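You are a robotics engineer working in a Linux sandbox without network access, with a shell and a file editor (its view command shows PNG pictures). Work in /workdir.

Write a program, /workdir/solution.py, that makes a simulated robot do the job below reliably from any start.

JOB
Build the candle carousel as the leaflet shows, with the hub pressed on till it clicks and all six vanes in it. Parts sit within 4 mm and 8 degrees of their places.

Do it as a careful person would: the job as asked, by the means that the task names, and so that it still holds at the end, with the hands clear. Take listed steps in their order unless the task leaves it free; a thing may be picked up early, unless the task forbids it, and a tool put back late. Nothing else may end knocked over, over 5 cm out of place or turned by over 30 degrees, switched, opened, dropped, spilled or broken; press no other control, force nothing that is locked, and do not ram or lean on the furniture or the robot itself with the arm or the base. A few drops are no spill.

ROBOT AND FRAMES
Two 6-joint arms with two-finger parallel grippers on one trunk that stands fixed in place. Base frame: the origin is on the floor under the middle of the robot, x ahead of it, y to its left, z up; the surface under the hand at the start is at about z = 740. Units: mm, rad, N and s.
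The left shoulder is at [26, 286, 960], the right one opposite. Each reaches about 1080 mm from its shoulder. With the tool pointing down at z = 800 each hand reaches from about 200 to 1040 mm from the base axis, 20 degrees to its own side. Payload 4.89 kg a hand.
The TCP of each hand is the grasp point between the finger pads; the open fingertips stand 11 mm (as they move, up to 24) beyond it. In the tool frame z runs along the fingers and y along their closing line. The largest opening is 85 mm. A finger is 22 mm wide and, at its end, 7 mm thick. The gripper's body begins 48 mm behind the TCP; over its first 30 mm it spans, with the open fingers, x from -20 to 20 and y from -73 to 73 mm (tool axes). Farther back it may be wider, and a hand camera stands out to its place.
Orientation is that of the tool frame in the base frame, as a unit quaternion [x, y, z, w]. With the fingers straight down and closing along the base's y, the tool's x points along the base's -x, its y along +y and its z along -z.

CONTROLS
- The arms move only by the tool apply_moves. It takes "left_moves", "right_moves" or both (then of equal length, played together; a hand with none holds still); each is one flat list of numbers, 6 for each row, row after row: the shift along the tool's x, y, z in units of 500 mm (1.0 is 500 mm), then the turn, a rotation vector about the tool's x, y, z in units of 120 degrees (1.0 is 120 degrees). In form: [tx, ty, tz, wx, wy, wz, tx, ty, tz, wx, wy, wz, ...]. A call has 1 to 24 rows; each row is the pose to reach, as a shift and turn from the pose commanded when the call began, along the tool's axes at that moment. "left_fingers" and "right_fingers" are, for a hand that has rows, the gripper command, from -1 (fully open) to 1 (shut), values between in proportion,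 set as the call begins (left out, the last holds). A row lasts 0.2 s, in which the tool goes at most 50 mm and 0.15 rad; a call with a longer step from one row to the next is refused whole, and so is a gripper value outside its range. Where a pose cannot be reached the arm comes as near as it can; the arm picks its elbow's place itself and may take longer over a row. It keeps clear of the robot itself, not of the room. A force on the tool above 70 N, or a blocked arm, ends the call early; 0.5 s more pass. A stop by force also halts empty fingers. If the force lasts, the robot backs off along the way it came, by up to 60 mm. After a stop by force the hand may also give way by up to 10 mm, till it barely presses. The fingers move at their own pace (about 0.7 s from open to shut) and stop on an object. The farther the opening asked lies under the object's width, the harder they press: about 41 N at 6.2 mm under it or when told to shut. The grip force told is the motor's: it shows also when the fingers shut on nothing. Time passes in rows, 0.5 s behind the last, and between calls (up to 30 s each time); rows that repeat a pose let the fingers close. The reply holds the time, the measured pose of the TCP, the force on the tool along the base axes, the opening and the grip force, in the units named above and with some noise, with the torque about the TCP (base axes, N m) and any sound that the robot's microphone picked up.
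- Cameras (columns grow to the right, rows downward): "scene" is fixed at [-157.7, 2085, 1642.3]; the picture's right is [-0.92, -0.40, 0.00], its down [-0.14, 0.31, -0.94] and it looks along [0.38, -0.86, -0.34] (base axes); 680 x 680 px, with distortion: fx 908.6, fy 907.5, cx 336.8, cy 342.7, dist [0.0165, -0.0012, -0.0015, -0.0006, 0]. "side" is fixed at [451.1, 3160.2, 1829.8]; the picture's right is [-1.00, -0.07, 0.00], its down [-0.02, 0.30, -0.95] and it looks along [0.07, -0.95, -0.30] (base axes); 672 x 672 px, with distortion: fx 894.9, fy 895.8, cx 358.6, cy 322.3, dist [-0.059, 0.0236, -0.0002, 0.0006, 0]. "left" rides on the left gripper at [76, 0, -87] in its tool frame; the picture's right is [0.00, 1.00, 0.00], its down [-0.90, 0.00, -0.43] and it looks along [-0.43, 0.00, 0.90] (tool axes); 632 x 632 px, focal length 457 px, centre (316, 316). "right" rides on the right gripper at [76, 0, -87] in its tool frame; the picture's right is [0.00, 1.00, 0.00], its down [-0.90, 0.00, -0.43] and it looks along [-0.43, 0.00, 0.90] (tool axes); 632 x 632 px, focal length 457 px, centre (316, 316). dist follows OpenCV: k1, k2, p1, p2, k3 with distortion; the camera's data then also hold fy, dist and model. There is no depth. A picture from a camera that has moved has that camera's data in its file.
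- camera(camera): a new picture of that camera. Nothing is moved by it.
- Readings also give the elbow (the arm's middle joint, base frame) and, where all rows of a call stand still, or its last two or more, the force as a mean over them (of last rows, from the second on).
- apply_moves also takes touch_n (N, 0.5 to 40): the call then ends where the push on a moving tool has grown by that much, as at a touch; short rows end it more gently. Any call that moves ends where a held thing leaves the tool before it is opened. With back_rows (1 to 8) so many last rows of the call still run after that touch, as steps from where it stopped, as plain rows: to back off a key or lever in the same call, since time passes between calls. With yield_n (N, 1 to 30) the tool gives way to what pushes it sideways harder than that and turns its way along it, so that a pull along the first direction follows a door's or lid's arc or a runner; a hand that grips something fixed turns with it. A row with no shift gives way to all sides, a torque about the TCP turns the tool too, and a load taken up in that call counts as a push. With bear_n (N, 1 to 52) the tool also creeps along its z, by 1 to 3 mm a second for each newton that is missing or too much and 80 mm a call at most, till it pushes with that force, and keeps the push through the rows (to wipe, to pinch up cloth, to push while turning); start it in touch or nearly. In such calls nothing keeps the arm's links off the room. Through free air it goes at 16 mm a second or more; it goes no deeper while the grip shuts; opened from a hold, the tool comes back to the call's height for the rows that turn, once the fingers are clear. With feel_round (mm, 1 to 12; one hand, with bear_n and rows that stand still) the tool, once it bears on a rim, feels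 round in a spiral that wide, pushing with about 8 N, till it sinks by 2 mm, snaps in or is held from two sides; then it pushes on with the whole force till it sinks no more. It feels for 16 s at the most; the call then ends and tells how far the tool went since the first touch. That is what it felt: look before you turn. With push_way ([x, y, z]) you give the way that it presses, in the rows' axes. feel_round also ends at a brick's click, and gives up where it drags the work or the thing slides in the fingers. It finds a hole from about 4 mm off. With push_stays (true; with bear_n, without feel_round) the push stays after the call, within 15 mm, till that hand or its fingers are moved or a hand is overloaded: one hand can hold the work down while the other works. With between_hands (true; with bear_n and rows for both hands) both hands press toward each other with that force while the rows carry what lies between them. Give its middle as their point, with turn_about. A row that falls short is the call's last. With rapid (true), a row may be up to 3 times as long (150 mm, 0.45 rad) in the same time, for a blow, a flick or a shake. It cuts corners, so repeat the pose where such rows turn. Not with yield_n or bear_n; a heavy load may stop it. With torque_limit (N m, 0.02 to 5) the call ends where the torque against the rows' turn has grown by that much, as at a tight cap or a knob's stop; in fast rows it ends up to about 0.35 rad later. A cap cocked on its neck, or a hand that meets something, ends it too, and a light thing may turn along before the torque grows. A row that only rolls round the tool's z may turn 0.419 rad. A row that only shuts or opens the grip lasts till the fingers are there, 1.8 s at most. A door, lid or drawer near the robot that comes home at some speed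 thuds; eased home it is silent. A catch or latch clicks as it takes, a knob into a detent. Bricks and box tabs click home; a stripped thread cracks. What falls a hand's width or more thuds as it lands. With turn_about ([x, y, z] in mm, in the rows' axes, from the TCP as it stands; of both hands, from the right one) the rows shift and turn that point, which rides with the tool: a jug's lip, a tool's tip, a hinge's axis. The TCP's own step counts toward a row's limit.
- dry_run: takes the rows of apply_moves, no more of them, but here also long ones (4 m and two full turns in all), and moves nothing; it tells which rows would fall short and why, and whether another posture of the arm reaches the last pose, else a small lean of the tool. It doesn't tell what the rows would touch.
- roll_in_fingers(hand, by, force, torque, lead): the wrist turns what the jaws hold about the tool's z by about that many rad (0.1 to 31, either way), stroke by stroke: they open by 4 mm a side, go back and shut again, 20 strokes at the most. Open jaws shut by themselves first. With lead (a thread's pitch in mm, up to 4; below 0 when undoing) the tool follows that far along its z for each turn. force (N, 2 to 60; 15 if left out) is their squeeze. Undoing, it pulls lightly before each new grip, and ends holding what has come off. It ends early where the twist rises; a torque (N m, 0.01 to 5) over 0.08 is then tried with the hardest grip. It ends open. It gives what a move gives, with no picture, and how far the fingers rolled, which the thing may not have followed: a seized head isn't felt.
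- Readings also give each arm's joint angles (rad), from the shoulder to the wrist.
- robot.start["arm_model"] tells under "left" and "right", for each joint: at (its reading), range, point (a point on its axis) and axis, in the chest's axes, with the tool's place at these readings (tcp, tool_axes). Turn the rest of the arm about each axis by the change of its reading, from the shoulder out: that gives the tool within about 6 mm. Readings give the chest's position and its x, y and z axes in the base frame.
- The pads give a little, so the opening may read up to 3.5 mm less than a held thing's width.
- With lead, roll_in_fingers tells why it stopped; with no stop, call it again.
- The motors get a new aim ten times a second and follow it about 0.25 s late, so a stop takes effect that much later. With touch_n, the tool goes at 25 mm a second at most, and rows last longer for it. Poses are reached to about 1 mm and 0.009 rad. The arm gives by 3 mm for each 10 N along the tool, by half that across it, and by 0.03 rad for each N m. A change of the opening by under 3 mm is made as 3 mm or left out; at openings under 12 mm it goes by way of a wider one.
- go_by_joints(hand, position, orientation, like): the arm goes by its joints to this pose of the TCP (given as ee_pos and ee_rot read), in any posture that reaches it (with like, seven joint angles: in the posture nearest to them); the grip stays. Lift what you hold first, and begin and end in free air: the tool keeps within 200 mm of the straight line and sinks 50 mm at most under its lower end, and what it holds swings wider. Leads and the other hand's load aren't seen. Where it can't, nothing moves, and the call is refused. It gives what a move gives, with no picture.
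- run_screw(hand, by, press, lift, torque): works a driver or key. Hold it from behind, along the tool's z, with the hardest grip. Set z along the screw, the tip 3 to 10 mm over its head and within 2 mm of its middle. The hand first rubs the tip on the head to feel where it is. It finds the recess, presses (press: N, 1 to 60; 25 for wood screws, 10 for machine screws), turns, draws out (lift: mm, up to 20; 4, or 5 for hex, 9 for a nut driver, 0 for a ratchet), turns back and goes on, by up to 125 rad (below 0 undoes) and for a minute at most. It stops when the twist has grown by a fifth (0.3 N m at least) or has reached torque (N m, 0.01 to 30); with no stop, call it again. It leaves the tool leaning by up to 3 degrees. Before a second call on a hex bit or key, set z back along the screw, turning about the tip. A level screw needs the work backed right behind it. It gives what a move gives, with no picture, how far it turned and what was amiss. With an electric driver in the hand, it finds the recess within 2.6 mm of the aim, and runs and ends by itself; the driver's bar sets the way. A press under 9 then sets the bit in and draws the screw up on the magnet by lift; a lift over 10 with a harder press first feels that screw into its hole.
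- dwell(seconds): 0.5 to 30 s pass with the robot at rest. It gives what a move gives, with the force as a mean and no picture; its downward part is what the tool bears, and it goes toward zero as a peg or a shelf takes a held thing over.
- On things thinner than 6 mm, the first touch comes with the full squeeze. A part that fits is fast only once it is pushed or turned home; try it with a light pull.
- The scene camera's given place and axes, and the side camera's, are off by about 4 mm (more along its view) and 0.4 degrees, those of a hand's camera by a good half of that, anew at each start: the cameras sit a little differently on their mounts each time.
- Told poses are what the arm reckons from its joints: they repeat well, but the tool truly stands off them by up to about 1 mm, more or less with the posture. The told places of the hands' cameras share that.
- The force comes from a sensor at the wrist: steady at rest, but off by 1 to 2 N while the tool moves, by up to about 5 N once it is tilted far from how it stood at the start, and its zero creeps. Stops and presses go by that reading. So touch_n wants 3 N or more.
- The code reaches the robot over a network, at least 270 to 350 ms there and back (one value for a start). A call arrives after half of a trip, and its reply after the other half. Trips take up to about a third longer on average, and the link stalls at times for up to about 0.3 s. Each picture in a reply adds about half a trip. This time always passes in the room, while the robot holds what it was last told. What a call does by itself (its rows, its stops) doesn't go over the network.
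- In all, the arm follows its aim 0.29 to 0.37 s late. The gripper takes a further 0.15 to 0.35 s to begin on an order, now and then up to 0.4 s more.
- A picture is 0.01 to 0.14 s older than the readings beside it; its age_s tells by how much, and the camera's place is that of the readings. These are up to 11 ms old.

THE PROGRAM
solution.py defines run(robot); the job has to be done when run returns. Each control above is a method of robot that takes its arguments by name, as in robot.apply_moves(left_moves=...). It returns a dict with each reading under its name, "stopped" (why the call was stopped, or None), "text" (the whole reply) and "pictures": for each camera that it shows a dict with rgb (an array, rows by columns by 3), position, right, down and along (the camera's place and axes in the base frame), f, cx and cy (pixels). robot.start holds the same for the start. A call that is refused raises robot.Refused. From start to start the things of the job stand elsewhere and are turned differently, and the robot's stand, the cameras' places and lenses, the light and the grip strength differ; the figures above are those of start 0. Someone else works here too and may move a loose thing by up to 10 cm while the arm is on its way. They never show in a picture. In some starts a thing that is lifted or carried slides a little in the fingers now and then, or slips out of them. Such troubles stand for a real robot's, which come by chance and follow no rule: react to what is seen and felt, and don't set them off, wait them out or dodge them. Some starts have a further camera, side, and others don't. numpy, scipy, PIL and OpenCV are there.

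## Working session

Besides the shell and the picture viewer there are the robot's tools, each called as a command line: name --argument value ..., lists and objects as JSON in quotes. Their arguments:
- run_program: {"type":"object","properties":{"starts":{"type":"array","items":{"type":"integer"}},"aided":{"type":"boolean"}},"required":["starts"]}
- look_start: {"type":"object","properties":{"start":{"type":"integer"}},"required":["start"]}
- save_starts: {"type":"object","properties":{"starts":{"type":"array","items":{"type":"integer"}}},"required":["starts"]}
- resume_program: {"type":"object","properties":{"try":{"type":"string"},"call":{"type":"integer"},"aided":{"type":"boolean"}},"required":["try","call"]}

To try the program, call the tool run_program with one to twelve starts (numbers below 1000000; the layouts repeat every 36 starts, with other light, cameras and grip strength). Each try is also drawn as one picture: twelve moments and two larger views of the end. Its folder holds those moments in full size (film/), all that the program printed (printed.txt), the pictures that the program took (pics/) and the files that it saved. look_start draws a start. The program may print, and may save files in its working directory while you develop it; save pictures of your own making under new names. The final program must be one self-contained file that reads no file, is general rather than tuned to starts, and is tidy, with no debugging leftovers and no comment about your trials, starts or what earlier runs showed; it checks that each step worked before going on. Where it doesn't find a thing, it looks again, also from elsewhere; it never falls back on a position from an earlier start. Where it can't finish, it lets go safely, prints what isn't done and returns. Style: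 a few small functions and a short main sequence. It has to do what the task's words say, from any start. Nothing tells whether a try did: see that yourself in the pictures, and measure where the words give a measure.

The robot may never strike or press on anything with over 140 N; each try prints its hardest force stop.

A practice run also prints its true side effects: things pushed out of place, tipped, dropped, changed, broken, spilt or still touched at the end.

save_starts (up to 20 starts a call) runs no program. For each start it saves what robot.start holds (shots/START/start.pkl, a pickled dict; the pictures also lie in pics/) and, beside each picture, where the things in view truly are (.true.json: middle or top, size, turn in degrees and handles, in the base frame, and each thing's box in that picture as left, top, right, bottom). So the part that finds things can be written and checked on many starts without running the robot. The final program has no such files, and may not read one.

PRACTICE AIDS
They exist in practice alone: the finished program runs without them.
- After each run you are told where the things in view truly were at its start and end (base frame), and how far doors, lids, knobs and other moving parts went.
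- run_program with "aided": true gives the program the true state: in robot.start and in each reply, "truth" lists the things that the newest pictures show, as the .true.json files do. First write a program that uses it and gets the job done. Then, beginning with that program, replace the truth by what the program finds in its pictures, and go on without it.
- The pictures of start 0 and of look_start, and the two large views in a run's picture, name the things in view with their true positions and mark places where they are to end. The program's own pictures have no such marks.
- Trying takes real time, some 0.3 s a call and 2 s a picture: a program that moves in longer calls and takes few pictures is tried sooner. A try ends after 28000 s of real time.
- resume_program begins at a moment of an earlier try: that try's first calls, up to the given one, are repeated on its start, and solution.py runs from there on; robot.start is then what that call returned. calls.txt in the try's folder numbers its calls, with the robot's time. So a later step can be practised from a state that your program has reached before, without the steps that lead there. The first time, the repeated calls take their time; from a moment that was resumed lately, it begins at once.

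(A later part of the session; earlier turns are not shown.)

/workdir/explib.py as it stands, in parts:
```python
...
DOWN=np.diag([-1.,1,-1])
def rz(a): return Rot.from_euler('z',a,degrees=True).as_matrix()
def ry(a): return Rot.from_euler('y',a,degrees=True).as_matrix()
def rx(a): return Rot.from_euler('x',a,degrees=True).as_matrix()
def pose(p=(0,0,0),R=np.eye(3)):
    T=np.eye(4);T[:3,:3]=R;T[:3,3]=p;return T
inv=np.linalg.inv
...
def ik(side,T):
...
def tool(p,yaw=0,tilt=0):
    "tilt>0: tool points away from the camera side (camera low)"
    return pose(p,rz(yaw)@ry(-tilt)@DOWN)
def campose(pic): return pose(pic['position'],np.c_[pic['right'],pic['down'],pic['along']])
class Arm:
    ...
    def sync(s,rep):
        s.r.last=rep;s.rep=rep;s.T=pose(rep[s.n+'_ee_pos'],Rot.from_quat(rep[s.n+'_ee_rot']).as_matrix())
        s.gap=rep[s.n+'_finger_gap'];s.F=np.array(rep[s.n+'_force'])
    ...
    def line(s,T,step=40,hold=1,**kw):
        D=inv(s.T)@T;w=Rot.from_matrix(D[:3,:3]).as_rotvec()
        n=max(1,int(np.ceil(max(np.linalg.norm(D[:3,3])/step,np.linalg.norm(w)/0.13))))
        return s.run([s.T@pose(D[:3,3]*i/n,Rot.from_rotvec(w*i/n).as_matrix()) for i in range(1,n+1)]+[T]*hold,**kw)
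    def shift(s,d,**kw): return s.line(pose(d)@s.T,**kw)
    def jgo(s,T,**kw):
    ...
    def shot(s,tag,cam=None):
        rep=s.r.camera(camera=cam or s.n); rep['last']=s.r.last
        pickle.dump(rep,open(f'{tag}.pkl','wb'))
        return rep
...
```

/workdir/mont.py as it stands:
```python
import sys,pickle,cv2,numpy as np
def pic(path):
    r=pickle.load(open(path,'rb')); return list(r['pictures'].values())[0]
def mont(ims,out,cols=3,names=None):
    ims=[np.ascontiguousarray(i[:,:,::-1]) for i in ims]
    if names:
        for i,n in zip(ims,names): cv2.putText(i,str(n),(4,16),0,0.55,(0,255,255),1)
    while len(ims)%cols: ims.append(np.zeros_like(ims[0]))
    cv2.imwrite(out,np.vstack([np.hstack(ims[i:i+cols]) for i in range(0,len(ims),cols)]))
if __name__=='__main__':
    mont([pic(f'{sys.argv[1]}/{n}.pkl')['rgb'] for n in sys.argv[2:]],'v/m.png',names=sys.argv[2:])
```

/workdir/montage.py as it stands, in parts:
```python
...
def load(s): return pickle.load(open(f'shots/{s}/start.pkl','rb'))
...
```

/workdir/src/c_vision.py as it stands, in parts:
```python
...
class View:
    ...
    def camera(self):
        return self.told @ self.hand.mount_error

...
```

View /workdir/start0/pics/000_scene.png

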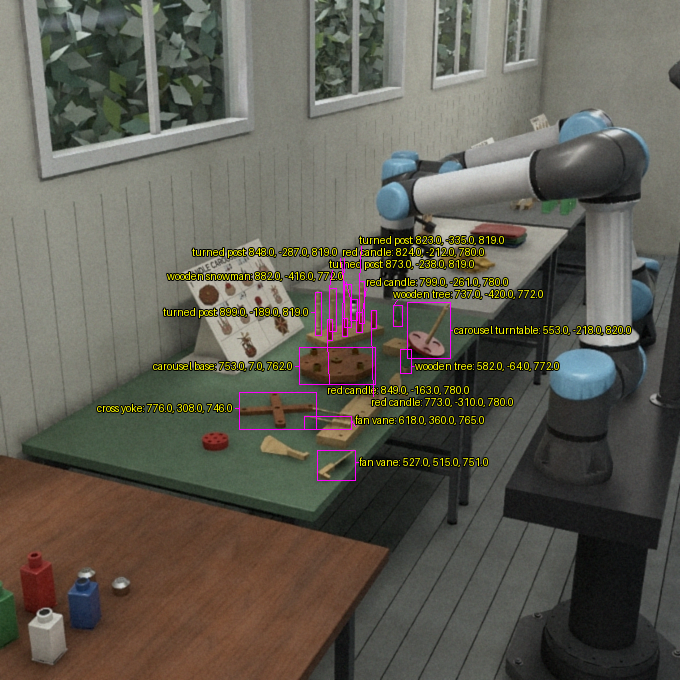

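View /workdir/start0/pics/000_right.png

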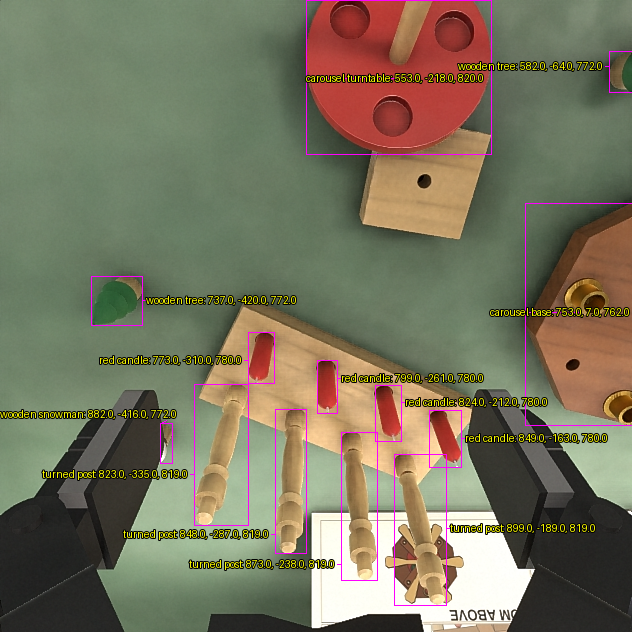

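View /workdir/start0/pics/000_left.png

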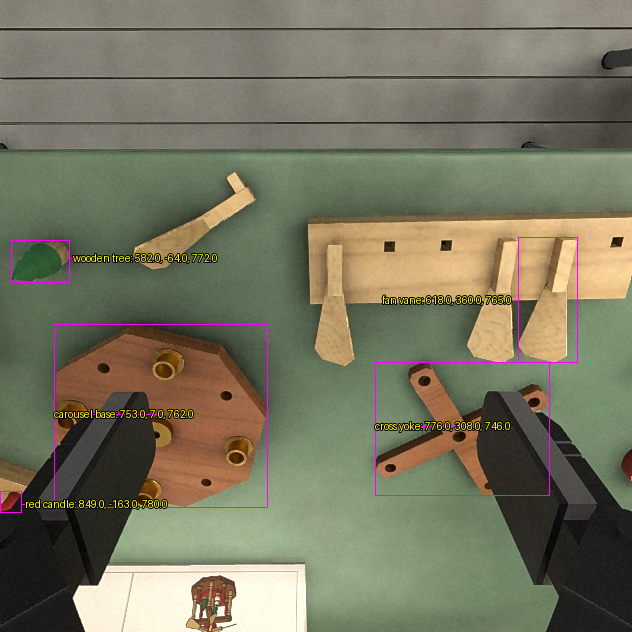

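```bash
cd /workdir; ls runs/003_start0 runs/004_start0 v; cat runs/004_start0/printed.txt | head -40; python3 mont.py runs/005_start0 baseR1 baseR6 hub1 vane1 self85 self20
```

```text
runs/003_start0:
calls.txt
film
film.png
leaf0.pkl
leaf1.pkl
leaf2.pkl
leaf3.pkl
leaf4.pkl
leaf5.pkl
leaf6.pkl
pics
printed.txt
solution.py

runs/004_start0:
calls.txt
film
film.png
pics
printed.txt
solution.py

v:
leaf.png
m.png
m0.png
m12.png
m18.png
m2.png
m24.png
m30.png
m6.png
s0.png
s12.png
s24.png
NO IK right [805.22739665   6.53796789 972.01449585]
Traceback (most recent call last):
  File "solution.py", line 12, in run
    views(R,'baseR',b,[(300,0,0),(260,0,25),(260,60,25),(260,120,20),(260,-60,15),(260,-110,0),(240,30,50)])
    ~~~~~^^^^^^^^^^^^^^^^^^^^^^^^^^^^^^^^^^^^^^^^^^^^^^^^^^^^^^^^^^^^^^^^^^^^^^^^^^^^^^^^^^^^^^^^^^^^^^^^^^^
  File "solution.py", line 9, in views
    if A.jgo(T): A.shot(f'{tag}{i}'); print(tag,i,T[:3,3].round(0),(A.T[:3,3]-T[:3,3]).round(2))
                 ~~~~~~^^^^^^^^^^^^^
  File "/workdir/explib.py", line 78, in shot
    rep=s.r.camera(camera=cam or s.n); s.sync(rep)
                                       ~~~~~~^^^^^
  File "/workdir/explib.py", line 43, in sync
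    s.rep=rep;s.T=pose(rep[s.n+'_ee_pos'],Rot.from_quat(rep[s.n+'_ee_rot']).as_matrix())
                       ~~~^^^^^^^^^^^^^^^
KeyError: 'right_ee_pos'
```

View /workdir/v/m.png

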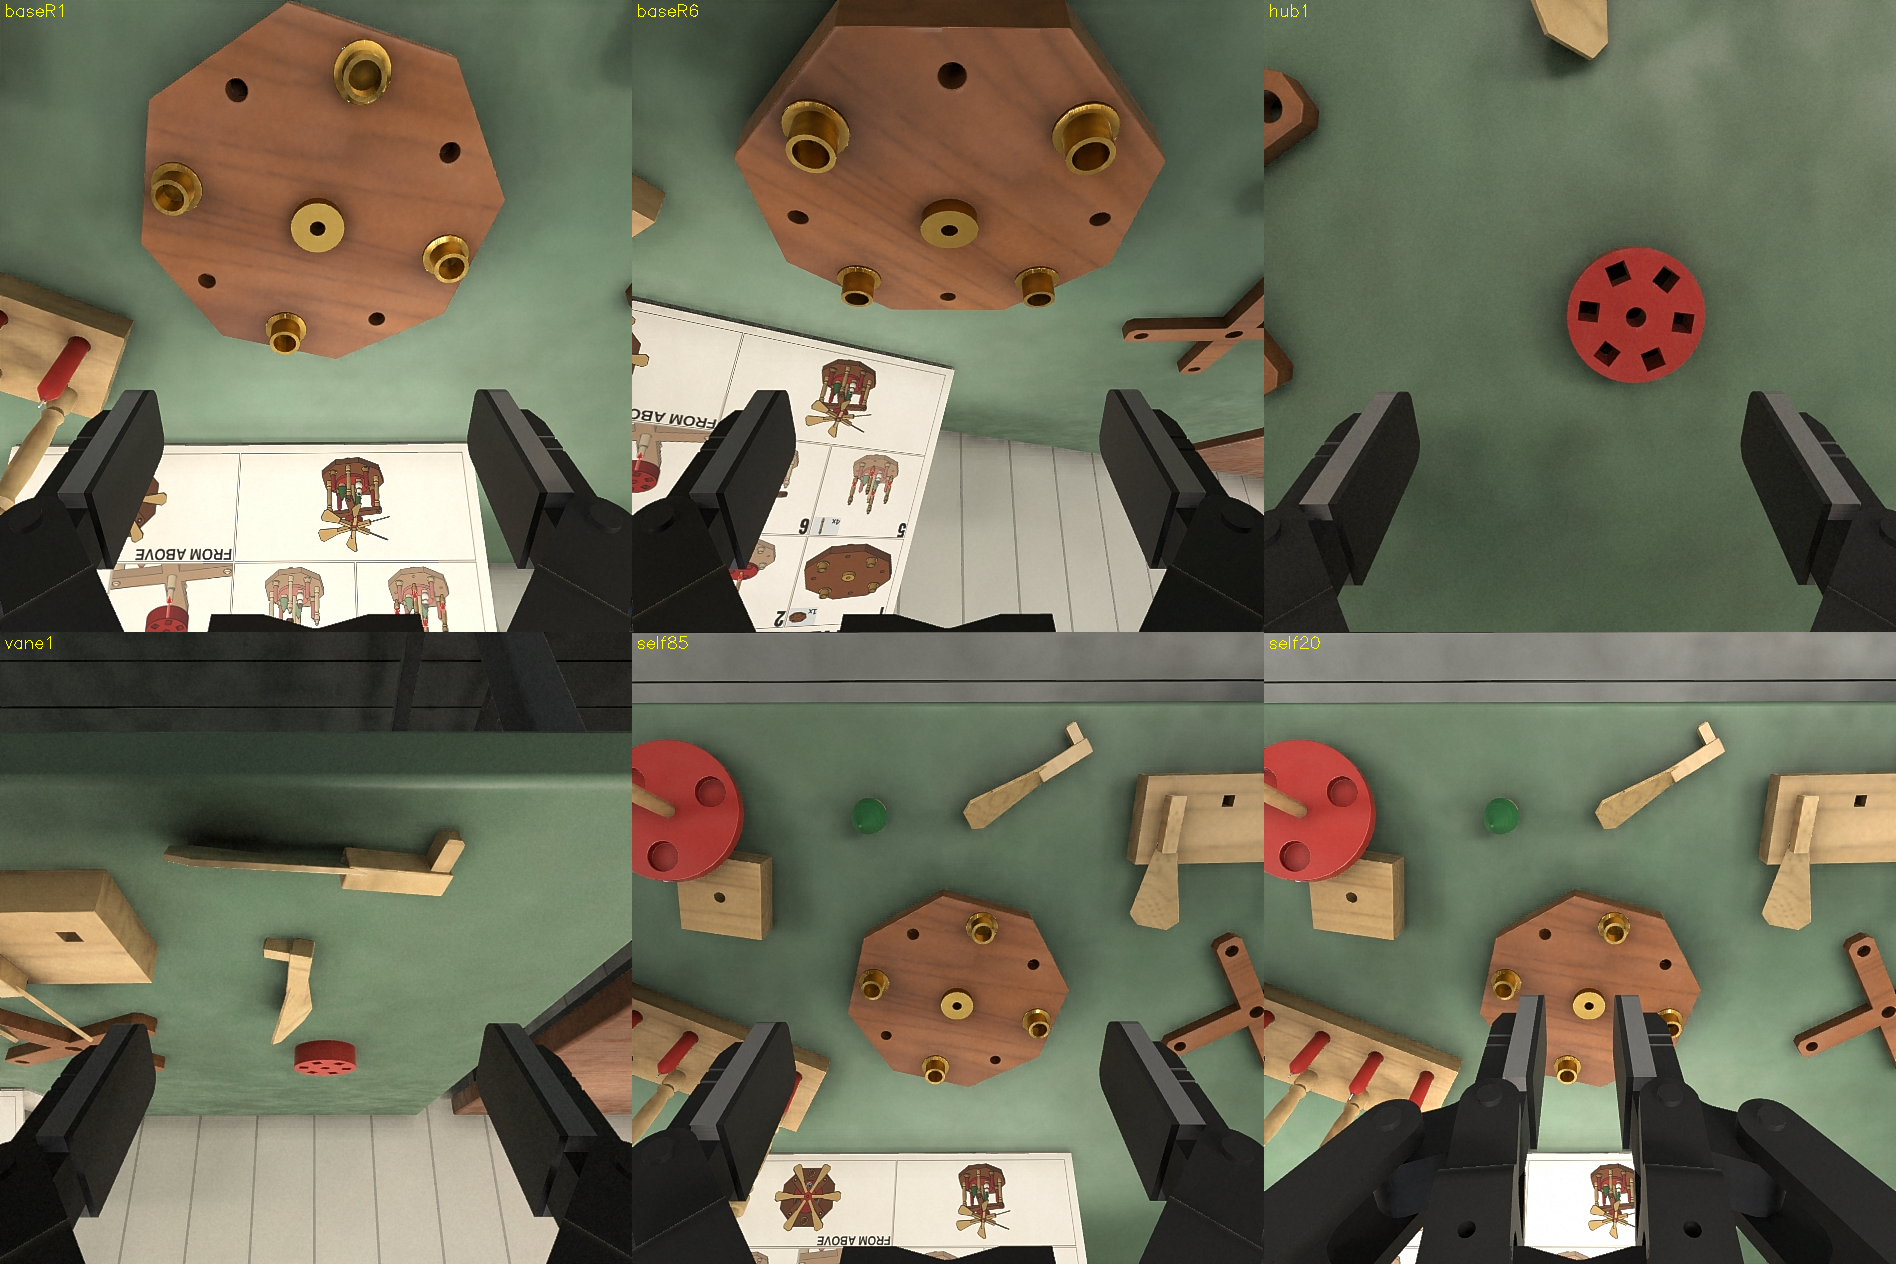

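View /workdir/v/leaf.png

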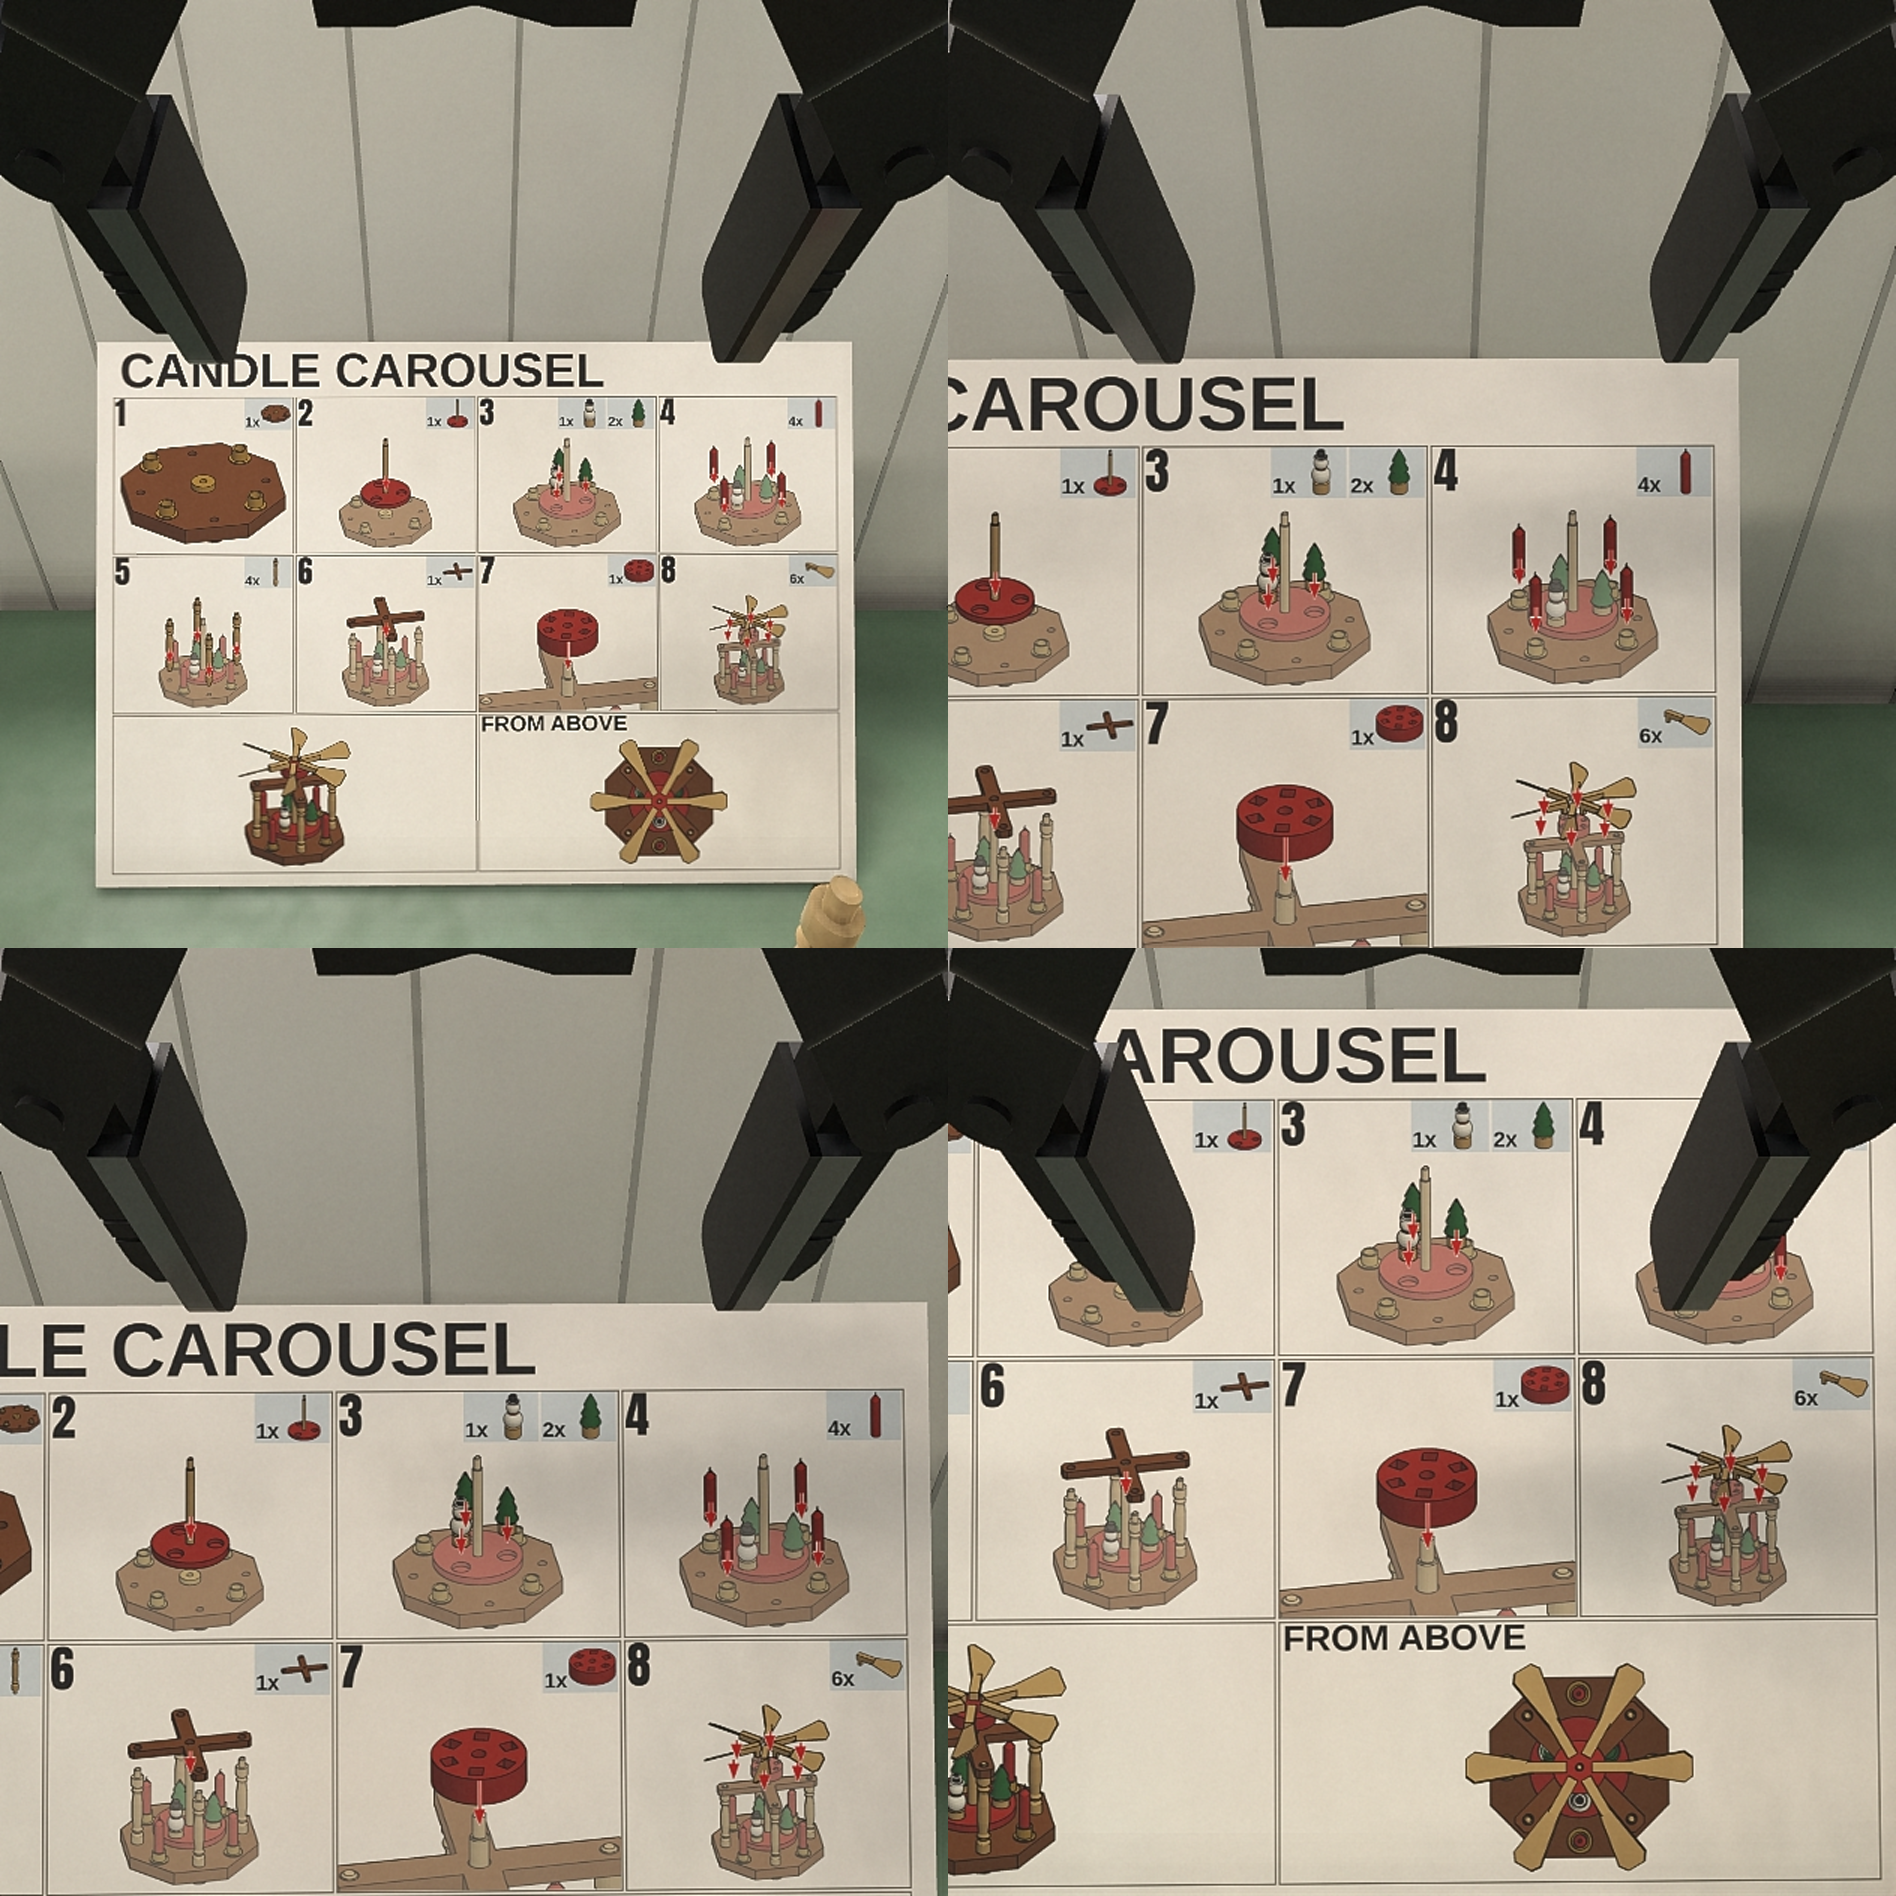

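```bash
cd /workdir; python3 - <<E
import json,glob
d=json.load(open(glob.glob('shots/0/pics/*scene.true.json')[0]))
print(json.dumps(d)[:3000])
E
cat runs/005_start0/printed.txt | tail -20
```

```text
{"time_s": 0.0, "things": [{"name": "carousel base", "centre": [753.0, 7.0, 762.0], "size": [196.0, 196.0, 44.0], "yaw": -106.0, "tilt": 0, "foot_top_z": [740.0, 784.0], "box": [299, 347, 375, 384]}, {"name": "carousel turntable", "centre": [553.0, -218.0, 820.0], "size": [110.0, 110.0, 174.0], "yaw": -154.0, "tilt": 25, "foot_top_z": [710.0, 930.0], "box": [407, 302, 450, 358]}, {"name": "wooden tree", "centre": [582.0, -64.0, 772.0], "size": [28.0, 28.0, 64.0], "yaw": -87.0, "tilt": 0, "foot_top_z": [740.0, 804.0], "box": [400, 349, 411, 373]}, {"name": "wooden tree", "centre": [737.0, -420.0, 772.0], "size": [28.0, 28.0, 64.0], "yaw": 161.0, "tilt": 0, "foot_top_z": [740.0, 804.0], "box": [393, 305, 402, 326]}, {"name": "wooden snowman", "centre": [882.0, -416.0, 772.0], "size": [26.0, 26.0, 65.0], "yaw": -96.0, "tilt": 0, "foot_top_z": [740.0, 805.0], "box": [350, 299, 357, 320]}, {"name": "turned post", "centre": [899.0, -189.0, 819.0], "size": [18.0, 18.0, 143.0], "yaw": -117.0, "tilt": 0, "foot_top_z": [748.0, 891.0], "box": [315, 292, 321, 335]}, {"name": "red candle", "centre": [849.0, -163.0, 780.0], "size": [14.0, 14.0, 69.0], "yaw": -117.0, "tilt": 0, "foot_top_z": [746.0, 815.0], "box": [327, 319, 332, 340]}, {"name": "turned post", "centre": [873.0, -238.0, 819.0], "size": [18.0, 18.0, 143.0], "yaw": -117.0, "tilt": 0, "foot_top_z": [748.0, 891.0], "box": [329, 288, 336, 331]}, {"name": "red candle", "centre": [824.0, -212.0, 780.0], "size": [14.0, 14.0, 69.0], "yaw": -117.0, "tilt": 0, "foot_top_z": [746.0, 815.0], "box": [342, 318, 347, 336]}, {"name": "turned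 post", "centre": [848.0, -287.0, 819.0], "size": [18.0, 18.0, 143.0], "yaw": -117.0, "tilt": 0, "foot_top_z": [748.0, 891.0], "box": [344, 284, 351, 327]}, {"name": "red candle", "centre": [799.0, -261.0, 780.0], "size": [14.0, 14.0, 69.0], "yaw": -117.0, "tilt": 0, "foot_top_z": [746.0, 815.0], "box": [356, 312, 362, 332]}, {"name": "turned post", "centre": [823.0, -335.0, 819.0], "size": [18.0, 18.0, 143.0], "yaw": -117.0, "tilt": 0, "foot_top_z": [748.0, 891.0], "box": [359, 281, 364, 323]}, {"name": "red candle", "centre": [773.0, -310.0, 780.0], "size": [14.0, 14.0, 69.0], "yaw": -117.0, "tilt": 0, "foot_top_z": [746.0, 815.0], "box": [371, 310, 376, 328]}, {"name": "cross yoke", "centre": [776.0, 308.0, 746.0], "size": [186.0, 186.0, 12.0], "yaw": -58.0, "tilt": 0, "foot_top_z": [740.0, 752.0], "box": [239, 392, 316, 429]}, {"name": "fan vane", "centre": [527.0, 515.0, 751.0], "size": [110.0, 34.0, 33.0], "yaw": -104.0, "tilt": 81, "foot_top_z": [727.0, 775.0], "box": [317, 450, 355, 480]}, {"name": "fan vane", "centre": [618.0, 360.0, 765.0], "size": [110.0, 34.0, 33.0], "yaw": 1.0, "tilt": 3, "foot_top_z": [746.0, 783.0], "box": [304, 416, 351, 429]}]}
tree 0 [ 719. -420.  855.] [-0.14  0.56 -0.18]
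tree 1 [ 689. -420.  842.] [ 0.2  -0.44  0.32]
snow 0 [ 872. -415.  856.] [-0.22 -0.06  0.18]
snow 1 [ 852. -427.  851.] [ 0.14 -0.05 -0.34]
turn 0 [ 622. -210. 1017.] [0.67 0.36 0.09]
turn 1 [ 545. -279.  969.] [0.3  0.08 0.13]
turn 2 [ 468. -210.  954.] [ 0.03 -0.04 -0.29]
turn 3 [ 544. -360.  904.] [ 0.08 -0.42  0.33]
85 85.1
60 60.3
40 40.0
20 20.0
0 0.0
85 85.1
60 60.3
40 40.3
20 20.4
0 0.0
0 0.0
85 85.1
```

```bash
cd /workdir; cat > solution.py <<'E'
import sys; sys.path.insert(0,'/workdir')
from explib import *
class W:
    def __init__(s,r): s._r=r
    def __getattr__(s,k): return getattr(s._r,k)
def run(robot):
    robot=W(robot)
    R=Arm(robot,'right');L=Arm(robot,'left')
    L.jgo(tool([500,450,1100]))
    R.jgo(tool([750,-100,1000],20,15))
    print(R.rep['text'])
    M=inv(R.mount)
    def cam(): return campose(robot.camera(camera='right')['pictures']['right'])@M
    for d in ([0,0,0],[0,0,0],[0.3,0,0],[0.3,0,0],[-0.3,0,0],[0,1,0],[0,-1,0],[0,0,-3],[0,0,-10],[0,0,10],[2,2,0],[0,0,0],[-30,0,0],[0,0,0],[0,0,-30],[0,0,0]):
        a=R.T.copy();R.shift(d,hold=0);print(d,(R.T[:3,3]-a[:3,3]-d).round(2),(cam()[:3,3]-R.T[:3,3]).round(2),R.F,R.rep['clock'])
    a=R.T.copy();R.shift([0,0,-20],step=2,hold=0,touch_n=4);print('touch',(R.T[:3,3]-a[:3,3]).round(2),R.rep['clock'],R.rep['text'])
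    a=R.T.copy();R.shift([0,0,-40],step=40,hold=0,touch_n=4);print('touch',(R.T[:3,3]-a[:3,3]).round(2),R.rep['clock'],R.rep['text'])
    R.jgo(tool([550,-300,1100]))
    # vane frame: x along base x, z up-right
    V=pose([560,0,1030],rx(45))
    giver=V@pose([-6,-4,-1],rz(30)@np.c_[[-1,0,0],[0,0,-1],[0,-1,0]])@pose([0,0,-22])
    taker=V@pose([20,0,0],ry(15)@DOWN)@pose([0,0,-22])
    L.sync(R.rep);L.jgo(giver,gap=26);print(L.rep['text'])
    R.sync(L.rep);R.jgo(taker@pose([0,0,-80]),gap=24)
    for z in (-60,-40,-25,-12,0):
        T=taker@pose([0,0,z]);R.line(T);print(z,(R.T[:3,3]-T[:3,3]).round(1),R.F,R.rep['stopped'],'reach' in R.rep['text'])
        if z in (-60,0): R.shot(f'r{-z}');R.shot(f'l{-z}','left')
    print(R.rep['text'])
    R.line(taker@pose([0,0,-80]))
E
python3 - <<'E'
from explib import *
V=pose([560,0,1030],rx(45))
giver=V@pose([-6,-4,-1],rz(30)@np.c_[[-1,0,0],[0,0,-1],[0,-1,0]])@pose([0,0,-22])
taker=V@pose([20,0,0],ry(15)@DOWN)@pose([0,0,-22])
print(giver.round(2),np.linalg.det(giver),ik('left',giver),taker.round(2),ik('right',taker),sep='\n')
E
```

```text
[[-8.70000e-01  0.00000e+00  5.00000e-01  5.43000e+02]
 [-3.50000e-01  7.10000e-01 -6.10000e-01  1.13500e+01]
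 [-3.50000e-01 -7.10000e-01 -6.10000e-01  1.03994e+03]
 [ 0.00000e+00  0.00000e+00  0.00000e+00  1.00000e+00]]
0.9999999999999999
[0.31849575 0.16251009 2.15033259 3.14062303 1.13182831 0.73492371]
[[-9.70000e-01  0.00000e+00 -2.60000e-01  5.85690e+02]
 [-1.80000e-01  7.10000e-01  6.80000e-01 -1.50300e+01]
 [ 1.80000e-01  7.10000e-01 -6.80000e-01  1.04503e+03]
 [ 0.00000e+00  0.00000e+00  0.00000e+00  1.00000e+00]]
[ 0.17434158  0.36588257  1.534757    1.70350045  0.77051284 -0.0182194 ]
```

run_program --starts '[0,36]' --aided true

```text
start 0: the program ran to its end; ended at 57 s after 49 calls; force stops 0; side effects: none; picture: runs/006_start0/film.png
truly, at the start (base frame, mm): carousel base middle [753.0, 7.0, 762.0], turned -106.0 degrees; carousel turntable middle [553.0, -218.0, 820.0], turned -154.0 degrees; wooden tree middle [582.0, -64.0, 772.0], turned -87.0 degrees; wooden tree middle [737.0, -420.0, 772.0], turned 161.0 degrees; wooden snowman middle [882.0, -416.0, 772.0], turned -96.0 degrees; turned post middle [899.0, -189.0, 819.0], turned -117.0 degrees; red candle middle [849.0, -163.0, 780.0], turned -117.0 degrees; turned post middle [873.0, -238.0, 819.0], turned -117.0 degrees; red candle middle [824.0, -212.0, 780.0], turned -117.0 degrees; turned post middle [848.0, -287.0, 819.0], turned -117.0 degrees; red candle middle [799.0, -261.0, 780.0], turned -117.0 degrees; turned post middle [823.0, -335.0, 819.0], turned -117.0 degrees; red candle middle [773.0, -310.0, 780.0], turned -117.0 degrees; cross yoke middle [776.0, 308.0, 746.0], turned -58.0 degrees; fan vane middle [527.0, 515.0, 751.0], turned -104.0 degrees; fan vane middle [618.0, 360.0, 765.0], turned 1.0 degrees
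truly, at the end (base frame, mm): carousel base middle [753.0, 7.0, 762.0], turned -106.0 degrees; carousel turntable middle [553.0, -218.0, 820.0], turned -154.0 degrees; wooden tree middle [582.0, -64.0, 772.0], turned -87.0 degrees; wooden tree middle [737.0, -420.0, 772.0], turned 161.0 degrees; wooden snowman middle [882.0, -416.0, 772.0], turned -96.0 degrees; turned post middle [899.0, -189.0, 819.0], turned -117.0 degrees; red candle middle [849.0, -163.0, 780.0], turned -117.0 degrees; turned post middle [873.0, -238.0, 819.0], turned -117.0 degrees; red candle middle [824.0, -212.0, 780.0], turned -117.0 degrees; turned post middle [848.0, -287.0, 819.0], turned -117.0 degrees; red candle middle [799.0, -261.0, 780.0], turned -117.0 degrees; turned post middle [823.0, -335.0, 819.0], turned -117.0 degrees; red candle middle [773.0, -310.0, 780.0], turned -117.0 degrees; cross yoke middle [776.0, 308.0, 746.0], turned -58.0 degrees; fan vane middle [527.0, 515.0, 751.0], turned -104.0 degrees; fan vane middle [618.0, 360.0, 765.0], turned 1.0 degrees
 1.0, 0.0, 0.0]
left_force: [0.1, 0.0, -0.7]
left_wrist_torque: [0.01, 0.01, 0.0]
left_finger_gap: 85.1
left_gripper_force: 0.1
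left_joint angles: [-0.377, -0.168, 0.0, 1.833, 1.665, 1.571, -0.377]
left_elbow: [-3.0, 387.1, 1379.0]
right_ee_pos: [722.7, -98.1, 907.2]
right_ee_rot: [-0.171, 0.977, 0.023, 0.128]
right_force: [0.4, -0.4, 0.3]
right_wrist_torque: [0.04, 0.04, 0.04]
right_finger_gap: 85.1
right_gripper_force: 0.1
right_joint angles: [0.262, 0.569, 0.0, 1.545, 2.374, 1.548, -0.082]
right_elbow: [279.1, -354.1, 1318.0]
right joints allow a turn about the tool's z of: [3.142, -2.967]
chest position: [0.0, -0.1, 959.9]
chest axes: [[1.0, 0.0, 0.0], [0.0, 1.0, 0.0], [0.0, 0.0, 1.0]]
clock: 43.3
left_ee_pos: [543.6, 11.5, 1040.4]
left_ee_rot: [-0.098, 0.893, -0.369, 0.238]
left_force: [1.0, 0.6, -1.7]
left_wrist_torque: [-0.23, -0.02, -0.17]
left_finger_gap: 25.9
left_gripper_force: 0.0
left_joint angles: [0.316, 0.161, 0.0, 2.149, 3.133, 1.127, 0.731]
left_elbow: [123.0, 392.1, 1379.0]
right_ee_pos: [549.7, -300.2, 1098.9]
right_ee_rot: [0.0, 1.0, 0.002, 0.0]
right_force: [0.1, -0.1, 0.1]
right_wrist_torque: [0.02, -0.01, 0.0]
right_finger_gap: 85.1
right_gripper_force: 0.1
right_joint angles: [-0.031, -0.009, 0.0, 1.693, 1.684, 1.567, -0.03]
right_elbow: [55.9, -413.0, 1385.2]
left joints allow a turn about the tool's z of: [3.665, -2.269]
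chest position: [0.0, -0.1, 959.9]
chest axes: [[1.0, 0.0, -0.0001], [0.0, 1.0, -0.0001], [0.0001, 0.0001, 1.0]]
-60 [-0.2  0.4  0.7] [ 0.  -0.2 -0.5] None False
-40 [ 0.3 -0.4 -0.4] [ 0.3 -0.1  0.2] None False
-25 [ 0.  -0.3  0.5] [-0.6 -0.4  0.1] None False
-12 [-0.2  0.3  0.3] [ 0.2 -0.2 -0.4] None False
0 [-0.5 -0.3 -0.2] [ 0.  -0.2 -0.1] None False
clock: 54.2
left_ee_pos: [543.6, 11.6, 1040.5]
left_ee_rot: [-0.098, 0.893, -0.369, 0.238]
left_force: [0.5, 0.6, -2.0]
left_wrist_torque: [-0.27, -0.1, -0.12]
left_finger_gap: 25.9
left_gripper_force: 0.0
left_joint angles: [0.316, 0.161, 0.0, 2.149, 3.133, 1.127, 0.73]
left_elbow: [123.0, 392.1, 1379.0]
right_ee_pos: [585.2, -15.3, 1044.8]
right_ee_rot: [-0.05, 0.916, 0.38, -0.12]
right_force: [0.0, -0.2, -0.1]
right_wrist_torque: [0.01, -0.1, 0.11]
right_finger_gap: 23.7
right_gripper_force: 0.0
right_joint angles: [0.173, 0.365, 0.0, 1.538, 1.705, 0.768, -0.021]
right_elbow: [207.8, -386.9, 1357.1]
right joints allow a turn about the tool's z of: [2.967, -2.967]
chest position: [0.0, -0.1, 959.9]
chest axes: [[1.0, 0.0, 0.0], [0.0, 1.0, 0.0], [0.0, 0.0, 1.0]]

start 36: the program ran to its end; ended at 56 s after 49 calls; force stops 0; side effects: none; picture: runs/006_start36/film.png
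truly, at the start (base frame, mm): carousel base middle [753.0, 7.0, 762.0], turned -106.0 degrees; carousel turntable middle [553.0, -218.0, 820.0], turned -154.0 degrees; wooden tree middle [582.0, -64.0, 772.0], turned -87.0 degrees; wooden tree middle [737.0, -420.0, 772.0], turned 161.0 degrees; wooden snowman middle [882.0, -416.0, 772.0], turned -96.0 degrees; turned post middle [899.0, -189.0, 819.0], turned -117.0 degrees; red candle middle [849.0, -163.0, 780.0], turned -117.0 degrees; turned post middle [873.0, -238.0, 819.0], turned -117.0 degrees; red candle middle [824.0, -212.0, 780.0], turned -117.0 degrees; turned post middle [848.0, -287.0, 819.0], turned -117.0 degrees; red candle middle [799.0, -261.0, 780.0], turned -117.0 degrees; turned post middle [823.0, -335.0, 819.0], turned -117.0 degrees; red candle middle [773.0, -310.0, 780.0], turned -117.0 degrees; cross yoke middle [776.0, 308.0, 746.0], turned -58.0 degrees; fan vane middle [527.0, 515.0, 751.0], turned -104.0 degrees; fan vane middle [618.0, 360.0, 765.0], turned 1.0 degrees
truly, at the end (base frame, mm): carousel base middle [753.0, 7.0, 762.0], turned -106.0 degrees; carousel turntable middle [553.0, -218.0, 820.0], turned -154.0 degrees; wooden tree middle [582.0, -64.0, 772.0], turned -87.0 degrees; wooden tree middle [737.0, -420.0, 772.0], turned 161.0 degrees; wooden snowman middle [882.0, -416.0, 772.0], turned -96.0 degrees; turned post middle [899.0, -189.0, 819.0], turned -117.0 degrees; red candle middle [849.0, -163.0, 780.0], turned -117.0 degrees; turned post middle [873.0, -238.0, 819.0], turned -117.0 degrees; red candle middle [824.0, -212.0, 780.0], turned -117.0 degrees; turned post middle [848.0, -287.0, 819.0], turned -117.0 degrees; red candle middle [799.0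, -261.0, 780.0], turned -117.0 degrees; turned post middle [823.0, -335.0, 819.0], turned -117.0 degrees; red candle middle [773.0, -310.0, 780.0], turned -117.0 degrees; cross yoke middle [776.0, 308.0, 746.0], turned -58.0 degrees; fan vane middle [527.0, 515.0, 751.0], turned -104.0 degrees; fan vane middle [618.0, 360.0, 765.0], turned 1.0 degrees
: [0.0, 1.0, 0.0, 0.0]
left_force: [-0.1, 0.0, -0.1]
left_wrist_torque: [0.0, -0.01, -0.02]
left_finger_gap: 85.2
left_gripper_force: 0.0
left_joint angles: [-0.377, -0.166, 0.0, 1.833, 1.667, 1.571, -0.377]
left_elbow: [-3.0, 388.0, 1378.9]
right_ee_pos: [722.5, -98.2, 907.2]
right_ee_rot: [-0.17, 0.977, 0.022, 0.129]
right_force: [1.1, 0.0, 0.7]
right_wrist_torque: [-0.01, 0.2, 0.03]
right_finger_gap: 85.2
right_gripper_force: 0.0
right_joint angles: [0.262, 0.569, 0.0, 1.548, 2.379, 1.55, -0.08]
right_elbow: [278.9, -354.2, 1318.1]
right joints allow a turn about the tool's z of: [3.142, -2.967]
chest position: [-0.1, -0.1, 960.0]
chest axes: [[1.0, 0.0, 0.0], [0.0, 1.0, 0.0], [0.0, 0.0, 1.0]]
clock: 43.2
left_ee_pos: [542.6, 11.1, 1039.8]
left_ee_rot: [-0.099, 0.892, -0.369, 0.24]
left_force: [-4.9, 1.9, 0.8]
left_wrist_torque: [-0.12, -0.38, 0.21]
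left_finger_gap: 26.0
left_gripper_force: 0.0
left_joint angles: [0.321, 0.162, 0.0, 2.152, 3.143, 1.134, 0.737]
left_elbow: [123.1, 392.1, 1379.0]
right_ee_pos: [550.7, -300.8, 1099.7]
right_ee_rot: [-0.003, 1.0, 0.0, 0.001]
right_force: [0.6, 0.2, -0.5]
right_wrist_torque: [-0.02, 0.09, -0.01]
right_finger_gap: 85.2
right_gripper_force: 0.1
right_joint angles: [-0.03, -0.007, 0.0, 1.689, 1.684, 1.571, -0.037]
right_elbow: [56.9, -413.0, 1384.9]
left joints allow a turn about the tool's z of: [3.665, -2.269]
chest position: [-0.1, -0.1, 960.0]
chest axes: [[1.0, 0.0, 0.0], [0.0, 1.0, 0.0], [0.0, 0.0, 1.0]]
-60 [-0.1  0.8  0.3] [ 0.2 -3.1 -1.3] None False
-40 [ 0.4  0.3 -0. ] [ 0.6 -2.9 -1.6] None False
-25 [ 0.3 -0.2 -0.2] [ 0.2 -3.2 -0.9] None False
-12 [-0.2 -0.1 -0.5] [ 1.2 -2.3  0. ] None False
0 [-0.2  0.1  0.5] [ 0.3 -3.2 -1.2] None False
clock: 53.6
left_ee_pos: [542.8, 11.4, 1039.9]
left_ee_rot: [-0.099, 0.892, -0.369, 0.24]
left_force: [-4.9, 1.5, 0.6]
left_wrist_torque: [-0.09, -0.4, 0.25]
left_finger_gap: 26.0
left_gripper_force: 0.0
left_joint angles: [0.319, 0.162, 0.0, 2.152, 3.143, 1.134, 0.735]
left_elbow: [123.1, 392.1, 1379.0]
right_ee_pos: [585.5, -14.9, 1045.5]
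right_ee_rot: [-0.052, 0.916, 0.381, -0.117]
right_force: [0.3, -3.2, -1.2]
right_wrist_torque: [0.44, 0.07, -0.07]
right_finger_gap: 24.5
right_gripper_force: 0.2
right_joint angles: [0.175, 0.363, 0.0, 1.539, 1.712, 0.77, -0.021]
right_elbow: [206.9, -387.0, 1357.1]
right joints allow a turn about the tool's z of: [2.967, -2.967]
chest position: [-0.1, -0.1, 960.0]
chest axes: [[1.0, 0.0, 0.0], [0.0, 1.0, 0.0], [0.0, 0.0, 1.0]]
```

```bash
cd /workdir; grep -E '^\[|^touch' runs/006_start0/printed.txt;  grep -E '^\[|^touch' runs/006_start36/printed.txt; ls -l --time-style=full-iso runs/006_start0/pics/*.png runs/006_start36/pics/*.png | awk '{print $7,$9}' | sed -n '1p;5p;6p;20p;24p;25p;29p;30p;48p'; ls -l --time-style=full-iso runs/006_start*/*.pkl solution.py; python3 mont.py runs/006_start0 r60 r0 l0
```

```text
[0, 0, 0] [-0.1 -0.2  0.2] [-0.15 -0.11  0.07] [ 0.  -0.5  0.6] 6.1
[0, 0, 0] [0. 0. 0.] [-0.15 -0.13  0.07] [ 0.1 -0.7  0.6] 7.8
[0.3, 0, 0] [0.6 0.3 0. ] [-0.27 -0.03  0.14] [ 0.1 -0.5  0.3] 9.4
[0.3, 0, 0] [-0.3  0.   0.1] [-0.27 -0.03  0.06] [-0.1 -0.4  0.4] 11.0
[-0.3, 0, 0] [0.3 0.  0. ] [-0.27 -0.03  0.06] [-0.1 -0.5  0.4] 12.7
[0, 1, 0] [-0.3 -0.1 -0.1] [-0.07  0.17 -0.04] [ 0.2 -0.3  0.6] 14.4
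[0, -1, 0] [ 0.4  0.1 -0.3] [-0.24  0.26  0.58] [ 0.4 -0.3  0.3] 16.0
[0, 0, -3] [0.  0.  0.2] [-0.14  0.07  0.17] [ 0.6 -0.4  0.4] 17.6
[0, 0, -10] [-0.1 -0.1  0.5] [-0.15  0.27 -0.22] [ 0.4 -0.7  0.6] 19.2
[0, 0, 10] [ 0.  -0.1 -0.5] [0.04 0.38 0.36] [ 0.4 -0.8  0.1] 20.9
[2, 2, 0] [-0.3 -0.2  0.3] [-0.25  0.46 -0.03] [ 0.3 -0.3  0.4] 22.5
[0, 0, 0] [0.1 0.  0. ] [-0.35  0.36 -0.02] [ 0.5 -0.3  0.5] 24.2
[-30, 0, 0] [-0.1 -0.2 -0.7] [0.07 0.51 0.42] [ 0.1 -0.6  0.6] 25.8
[0, 0, 0] [0.1 0.2 0.1] [0.14 0.31 0.28] [ 0.1 -0.2  0.4] 27.5
[0, 0, -30] [0.2 0.2 0.4] [-0.32  0.03 -0.2 ] [ 0.3 -0.7  0.4] 29.2
[0, 0, 0] [-0.2  0.  -0.1] [-0.12  0.03 -0.02] [ 0.7 -0.6  0.6] 31.0
touch [ -0.1  -0.1 -19.5] 34.4 clock: 34.4
touch [  0.4  -0.1 -39.9] 37.0 clock: 37.0
[0, 0, 0] [ 0.  -0.1  0.1] [ 0.28 -0.08 -0.39] [ 1.5 -0.4  0.1] 6.3
[0, 0, 0] [0. 0. 0.] [ 0.28 -0.08 -0.41] [ 1.5  0.  -0.1] 7.9
[0.3, 0, 0] [-0.3  0.   0. ] [ 0.28 -0.08 -0.39] [ 1.4 -0.4  0.1] 9.6
[0.3, 0, 0] [-0.3  0.   0. ] [ 0.28  0.02 -0.39] [ 1.2 -0.3  0.1] 11.2
[-0.3, 0, 0] [0.3 0.  0. ] [ 0.28  0.02 -0.39] [ 1.5 -0.3  0. ] 12.8
[0, 1, 0] [ 0.1  0.2 -0.2] [ 0.38 -0.36 -0.42] [ 1.7 -0.1 -0.8] 14.5
[0, -1, 0] [ 0.6 -0.1  0.3] [ 0.18  0.04 -0.49] [1.3 0.6 0.2] 16.1
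[0, 0, -3] [-0.1  0.1 -0.2] [ 0.08 -0.13 -0.19] [1.2 0.4 0.9] 17.7
[0, 0, -10] [-0.7 -0.6 -0.4] [-0.02 -0.05 -0.11] [0.8 0.3 0.6] 19.4
[0, 0, 10] [0.  0.1 0.4] [-0.02  0.06 -0.08] [ 1.2 -0.5 -0.2] 21.0
[2, 2, 0] [-0.1  0.4  0. ] [ 0.28 -0.16 -0.11] [0.8 0.2 0. ] 22.6
[0, 0, 0] [0.2 0.  0.1] [ 0.08 -0.26 -0.21] [0.3 0.5 0.2] 24.3
[-30, 0, 0] [ 0.4 -0.3 -0.2] [ 0.03  0.14 -0.23] [ 1.4 -0.4  0.1] 25.9
[0, 0, 0] [ 0.   0.1 -0.1] [ 0.09  0.04 -0.28] [ 1.4 -0.2  0.3] 27.5
[0, 0, -30] [0.  0.1 0.6] [-0.02  0.13 -0.61] [ 1.6 -0.3  0.5] 29.1
[0, 0, 0] [-0.2 -0.1 -0.1] [ 0.18  0.13 -0.31] [ 1.3 -0.3  0.8] 30.8
touch [ -0.1   0.1 -20. ] 34.2 clock: 34.2
touch [  0.2   0.  -39.9] 36.8 clock: 36.8
00:00:00.000000000 runs/006_start0/pics/000_left.png
00:00:00.000000000 runs/006_start0/pics/005_right.png
00:00:00.000000000 runs/006_start0/pics/007_right.png
00:00:00.000000000 runs/006_start0/pics/039_right.png
00:00:00.000000000 runs/006_start0/pics/057_left.png
00:00:00.000000000 runs/006_start36/pics/000_left.png
00:00:00.000000000 runs/006_start36/pics/005_right.png
00:00:00.000000000 runs/006_start36/pics/007_right.png
00:00:00.000000000 runs/006_start36/pics/057_left.png
-rw-r--r-- 1 agent agent 1204794 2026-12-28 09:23:56.381111417 +0000 runs/006_start0/l0.pkl
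-rw-r--r-- 1 agent agent 1204799 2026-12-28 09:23:31.154961462 +0000 runs/006_start0/l60.pkl
-rw-r--r-- 1 agent agent 1204795 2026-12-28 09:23:53.350116992 +0000 runs/006_start0/r0.pkl
-rw-r--r-- 1 agent agent 1204800 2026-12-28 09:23:27.954593788 +0000 runs/006_start0/r60.pkl
-rw-r--r-- 1 agent agent 1204797 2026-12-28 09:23:55.811571306 +0000 runs/006_start36/l0.pkl
-rw-r--r-- 1 agent agent 1204799 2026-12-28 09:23:31.683444771 +0000 runs/006_start36/l60.pkl
-rw-r--r-- 1 agent agent 1204798 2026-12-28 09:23:52.806662407 +0000 runs/006_start36/r0.pkl
-rw-r--r-- 1 agent agent 1204800 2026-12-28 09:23:28.883932053 +0000 runs/006_start36/r60.pkl
-rw-r--r-- 1 agent agent    1634 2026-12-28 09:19:06.872588838 +0000 solution.py
```

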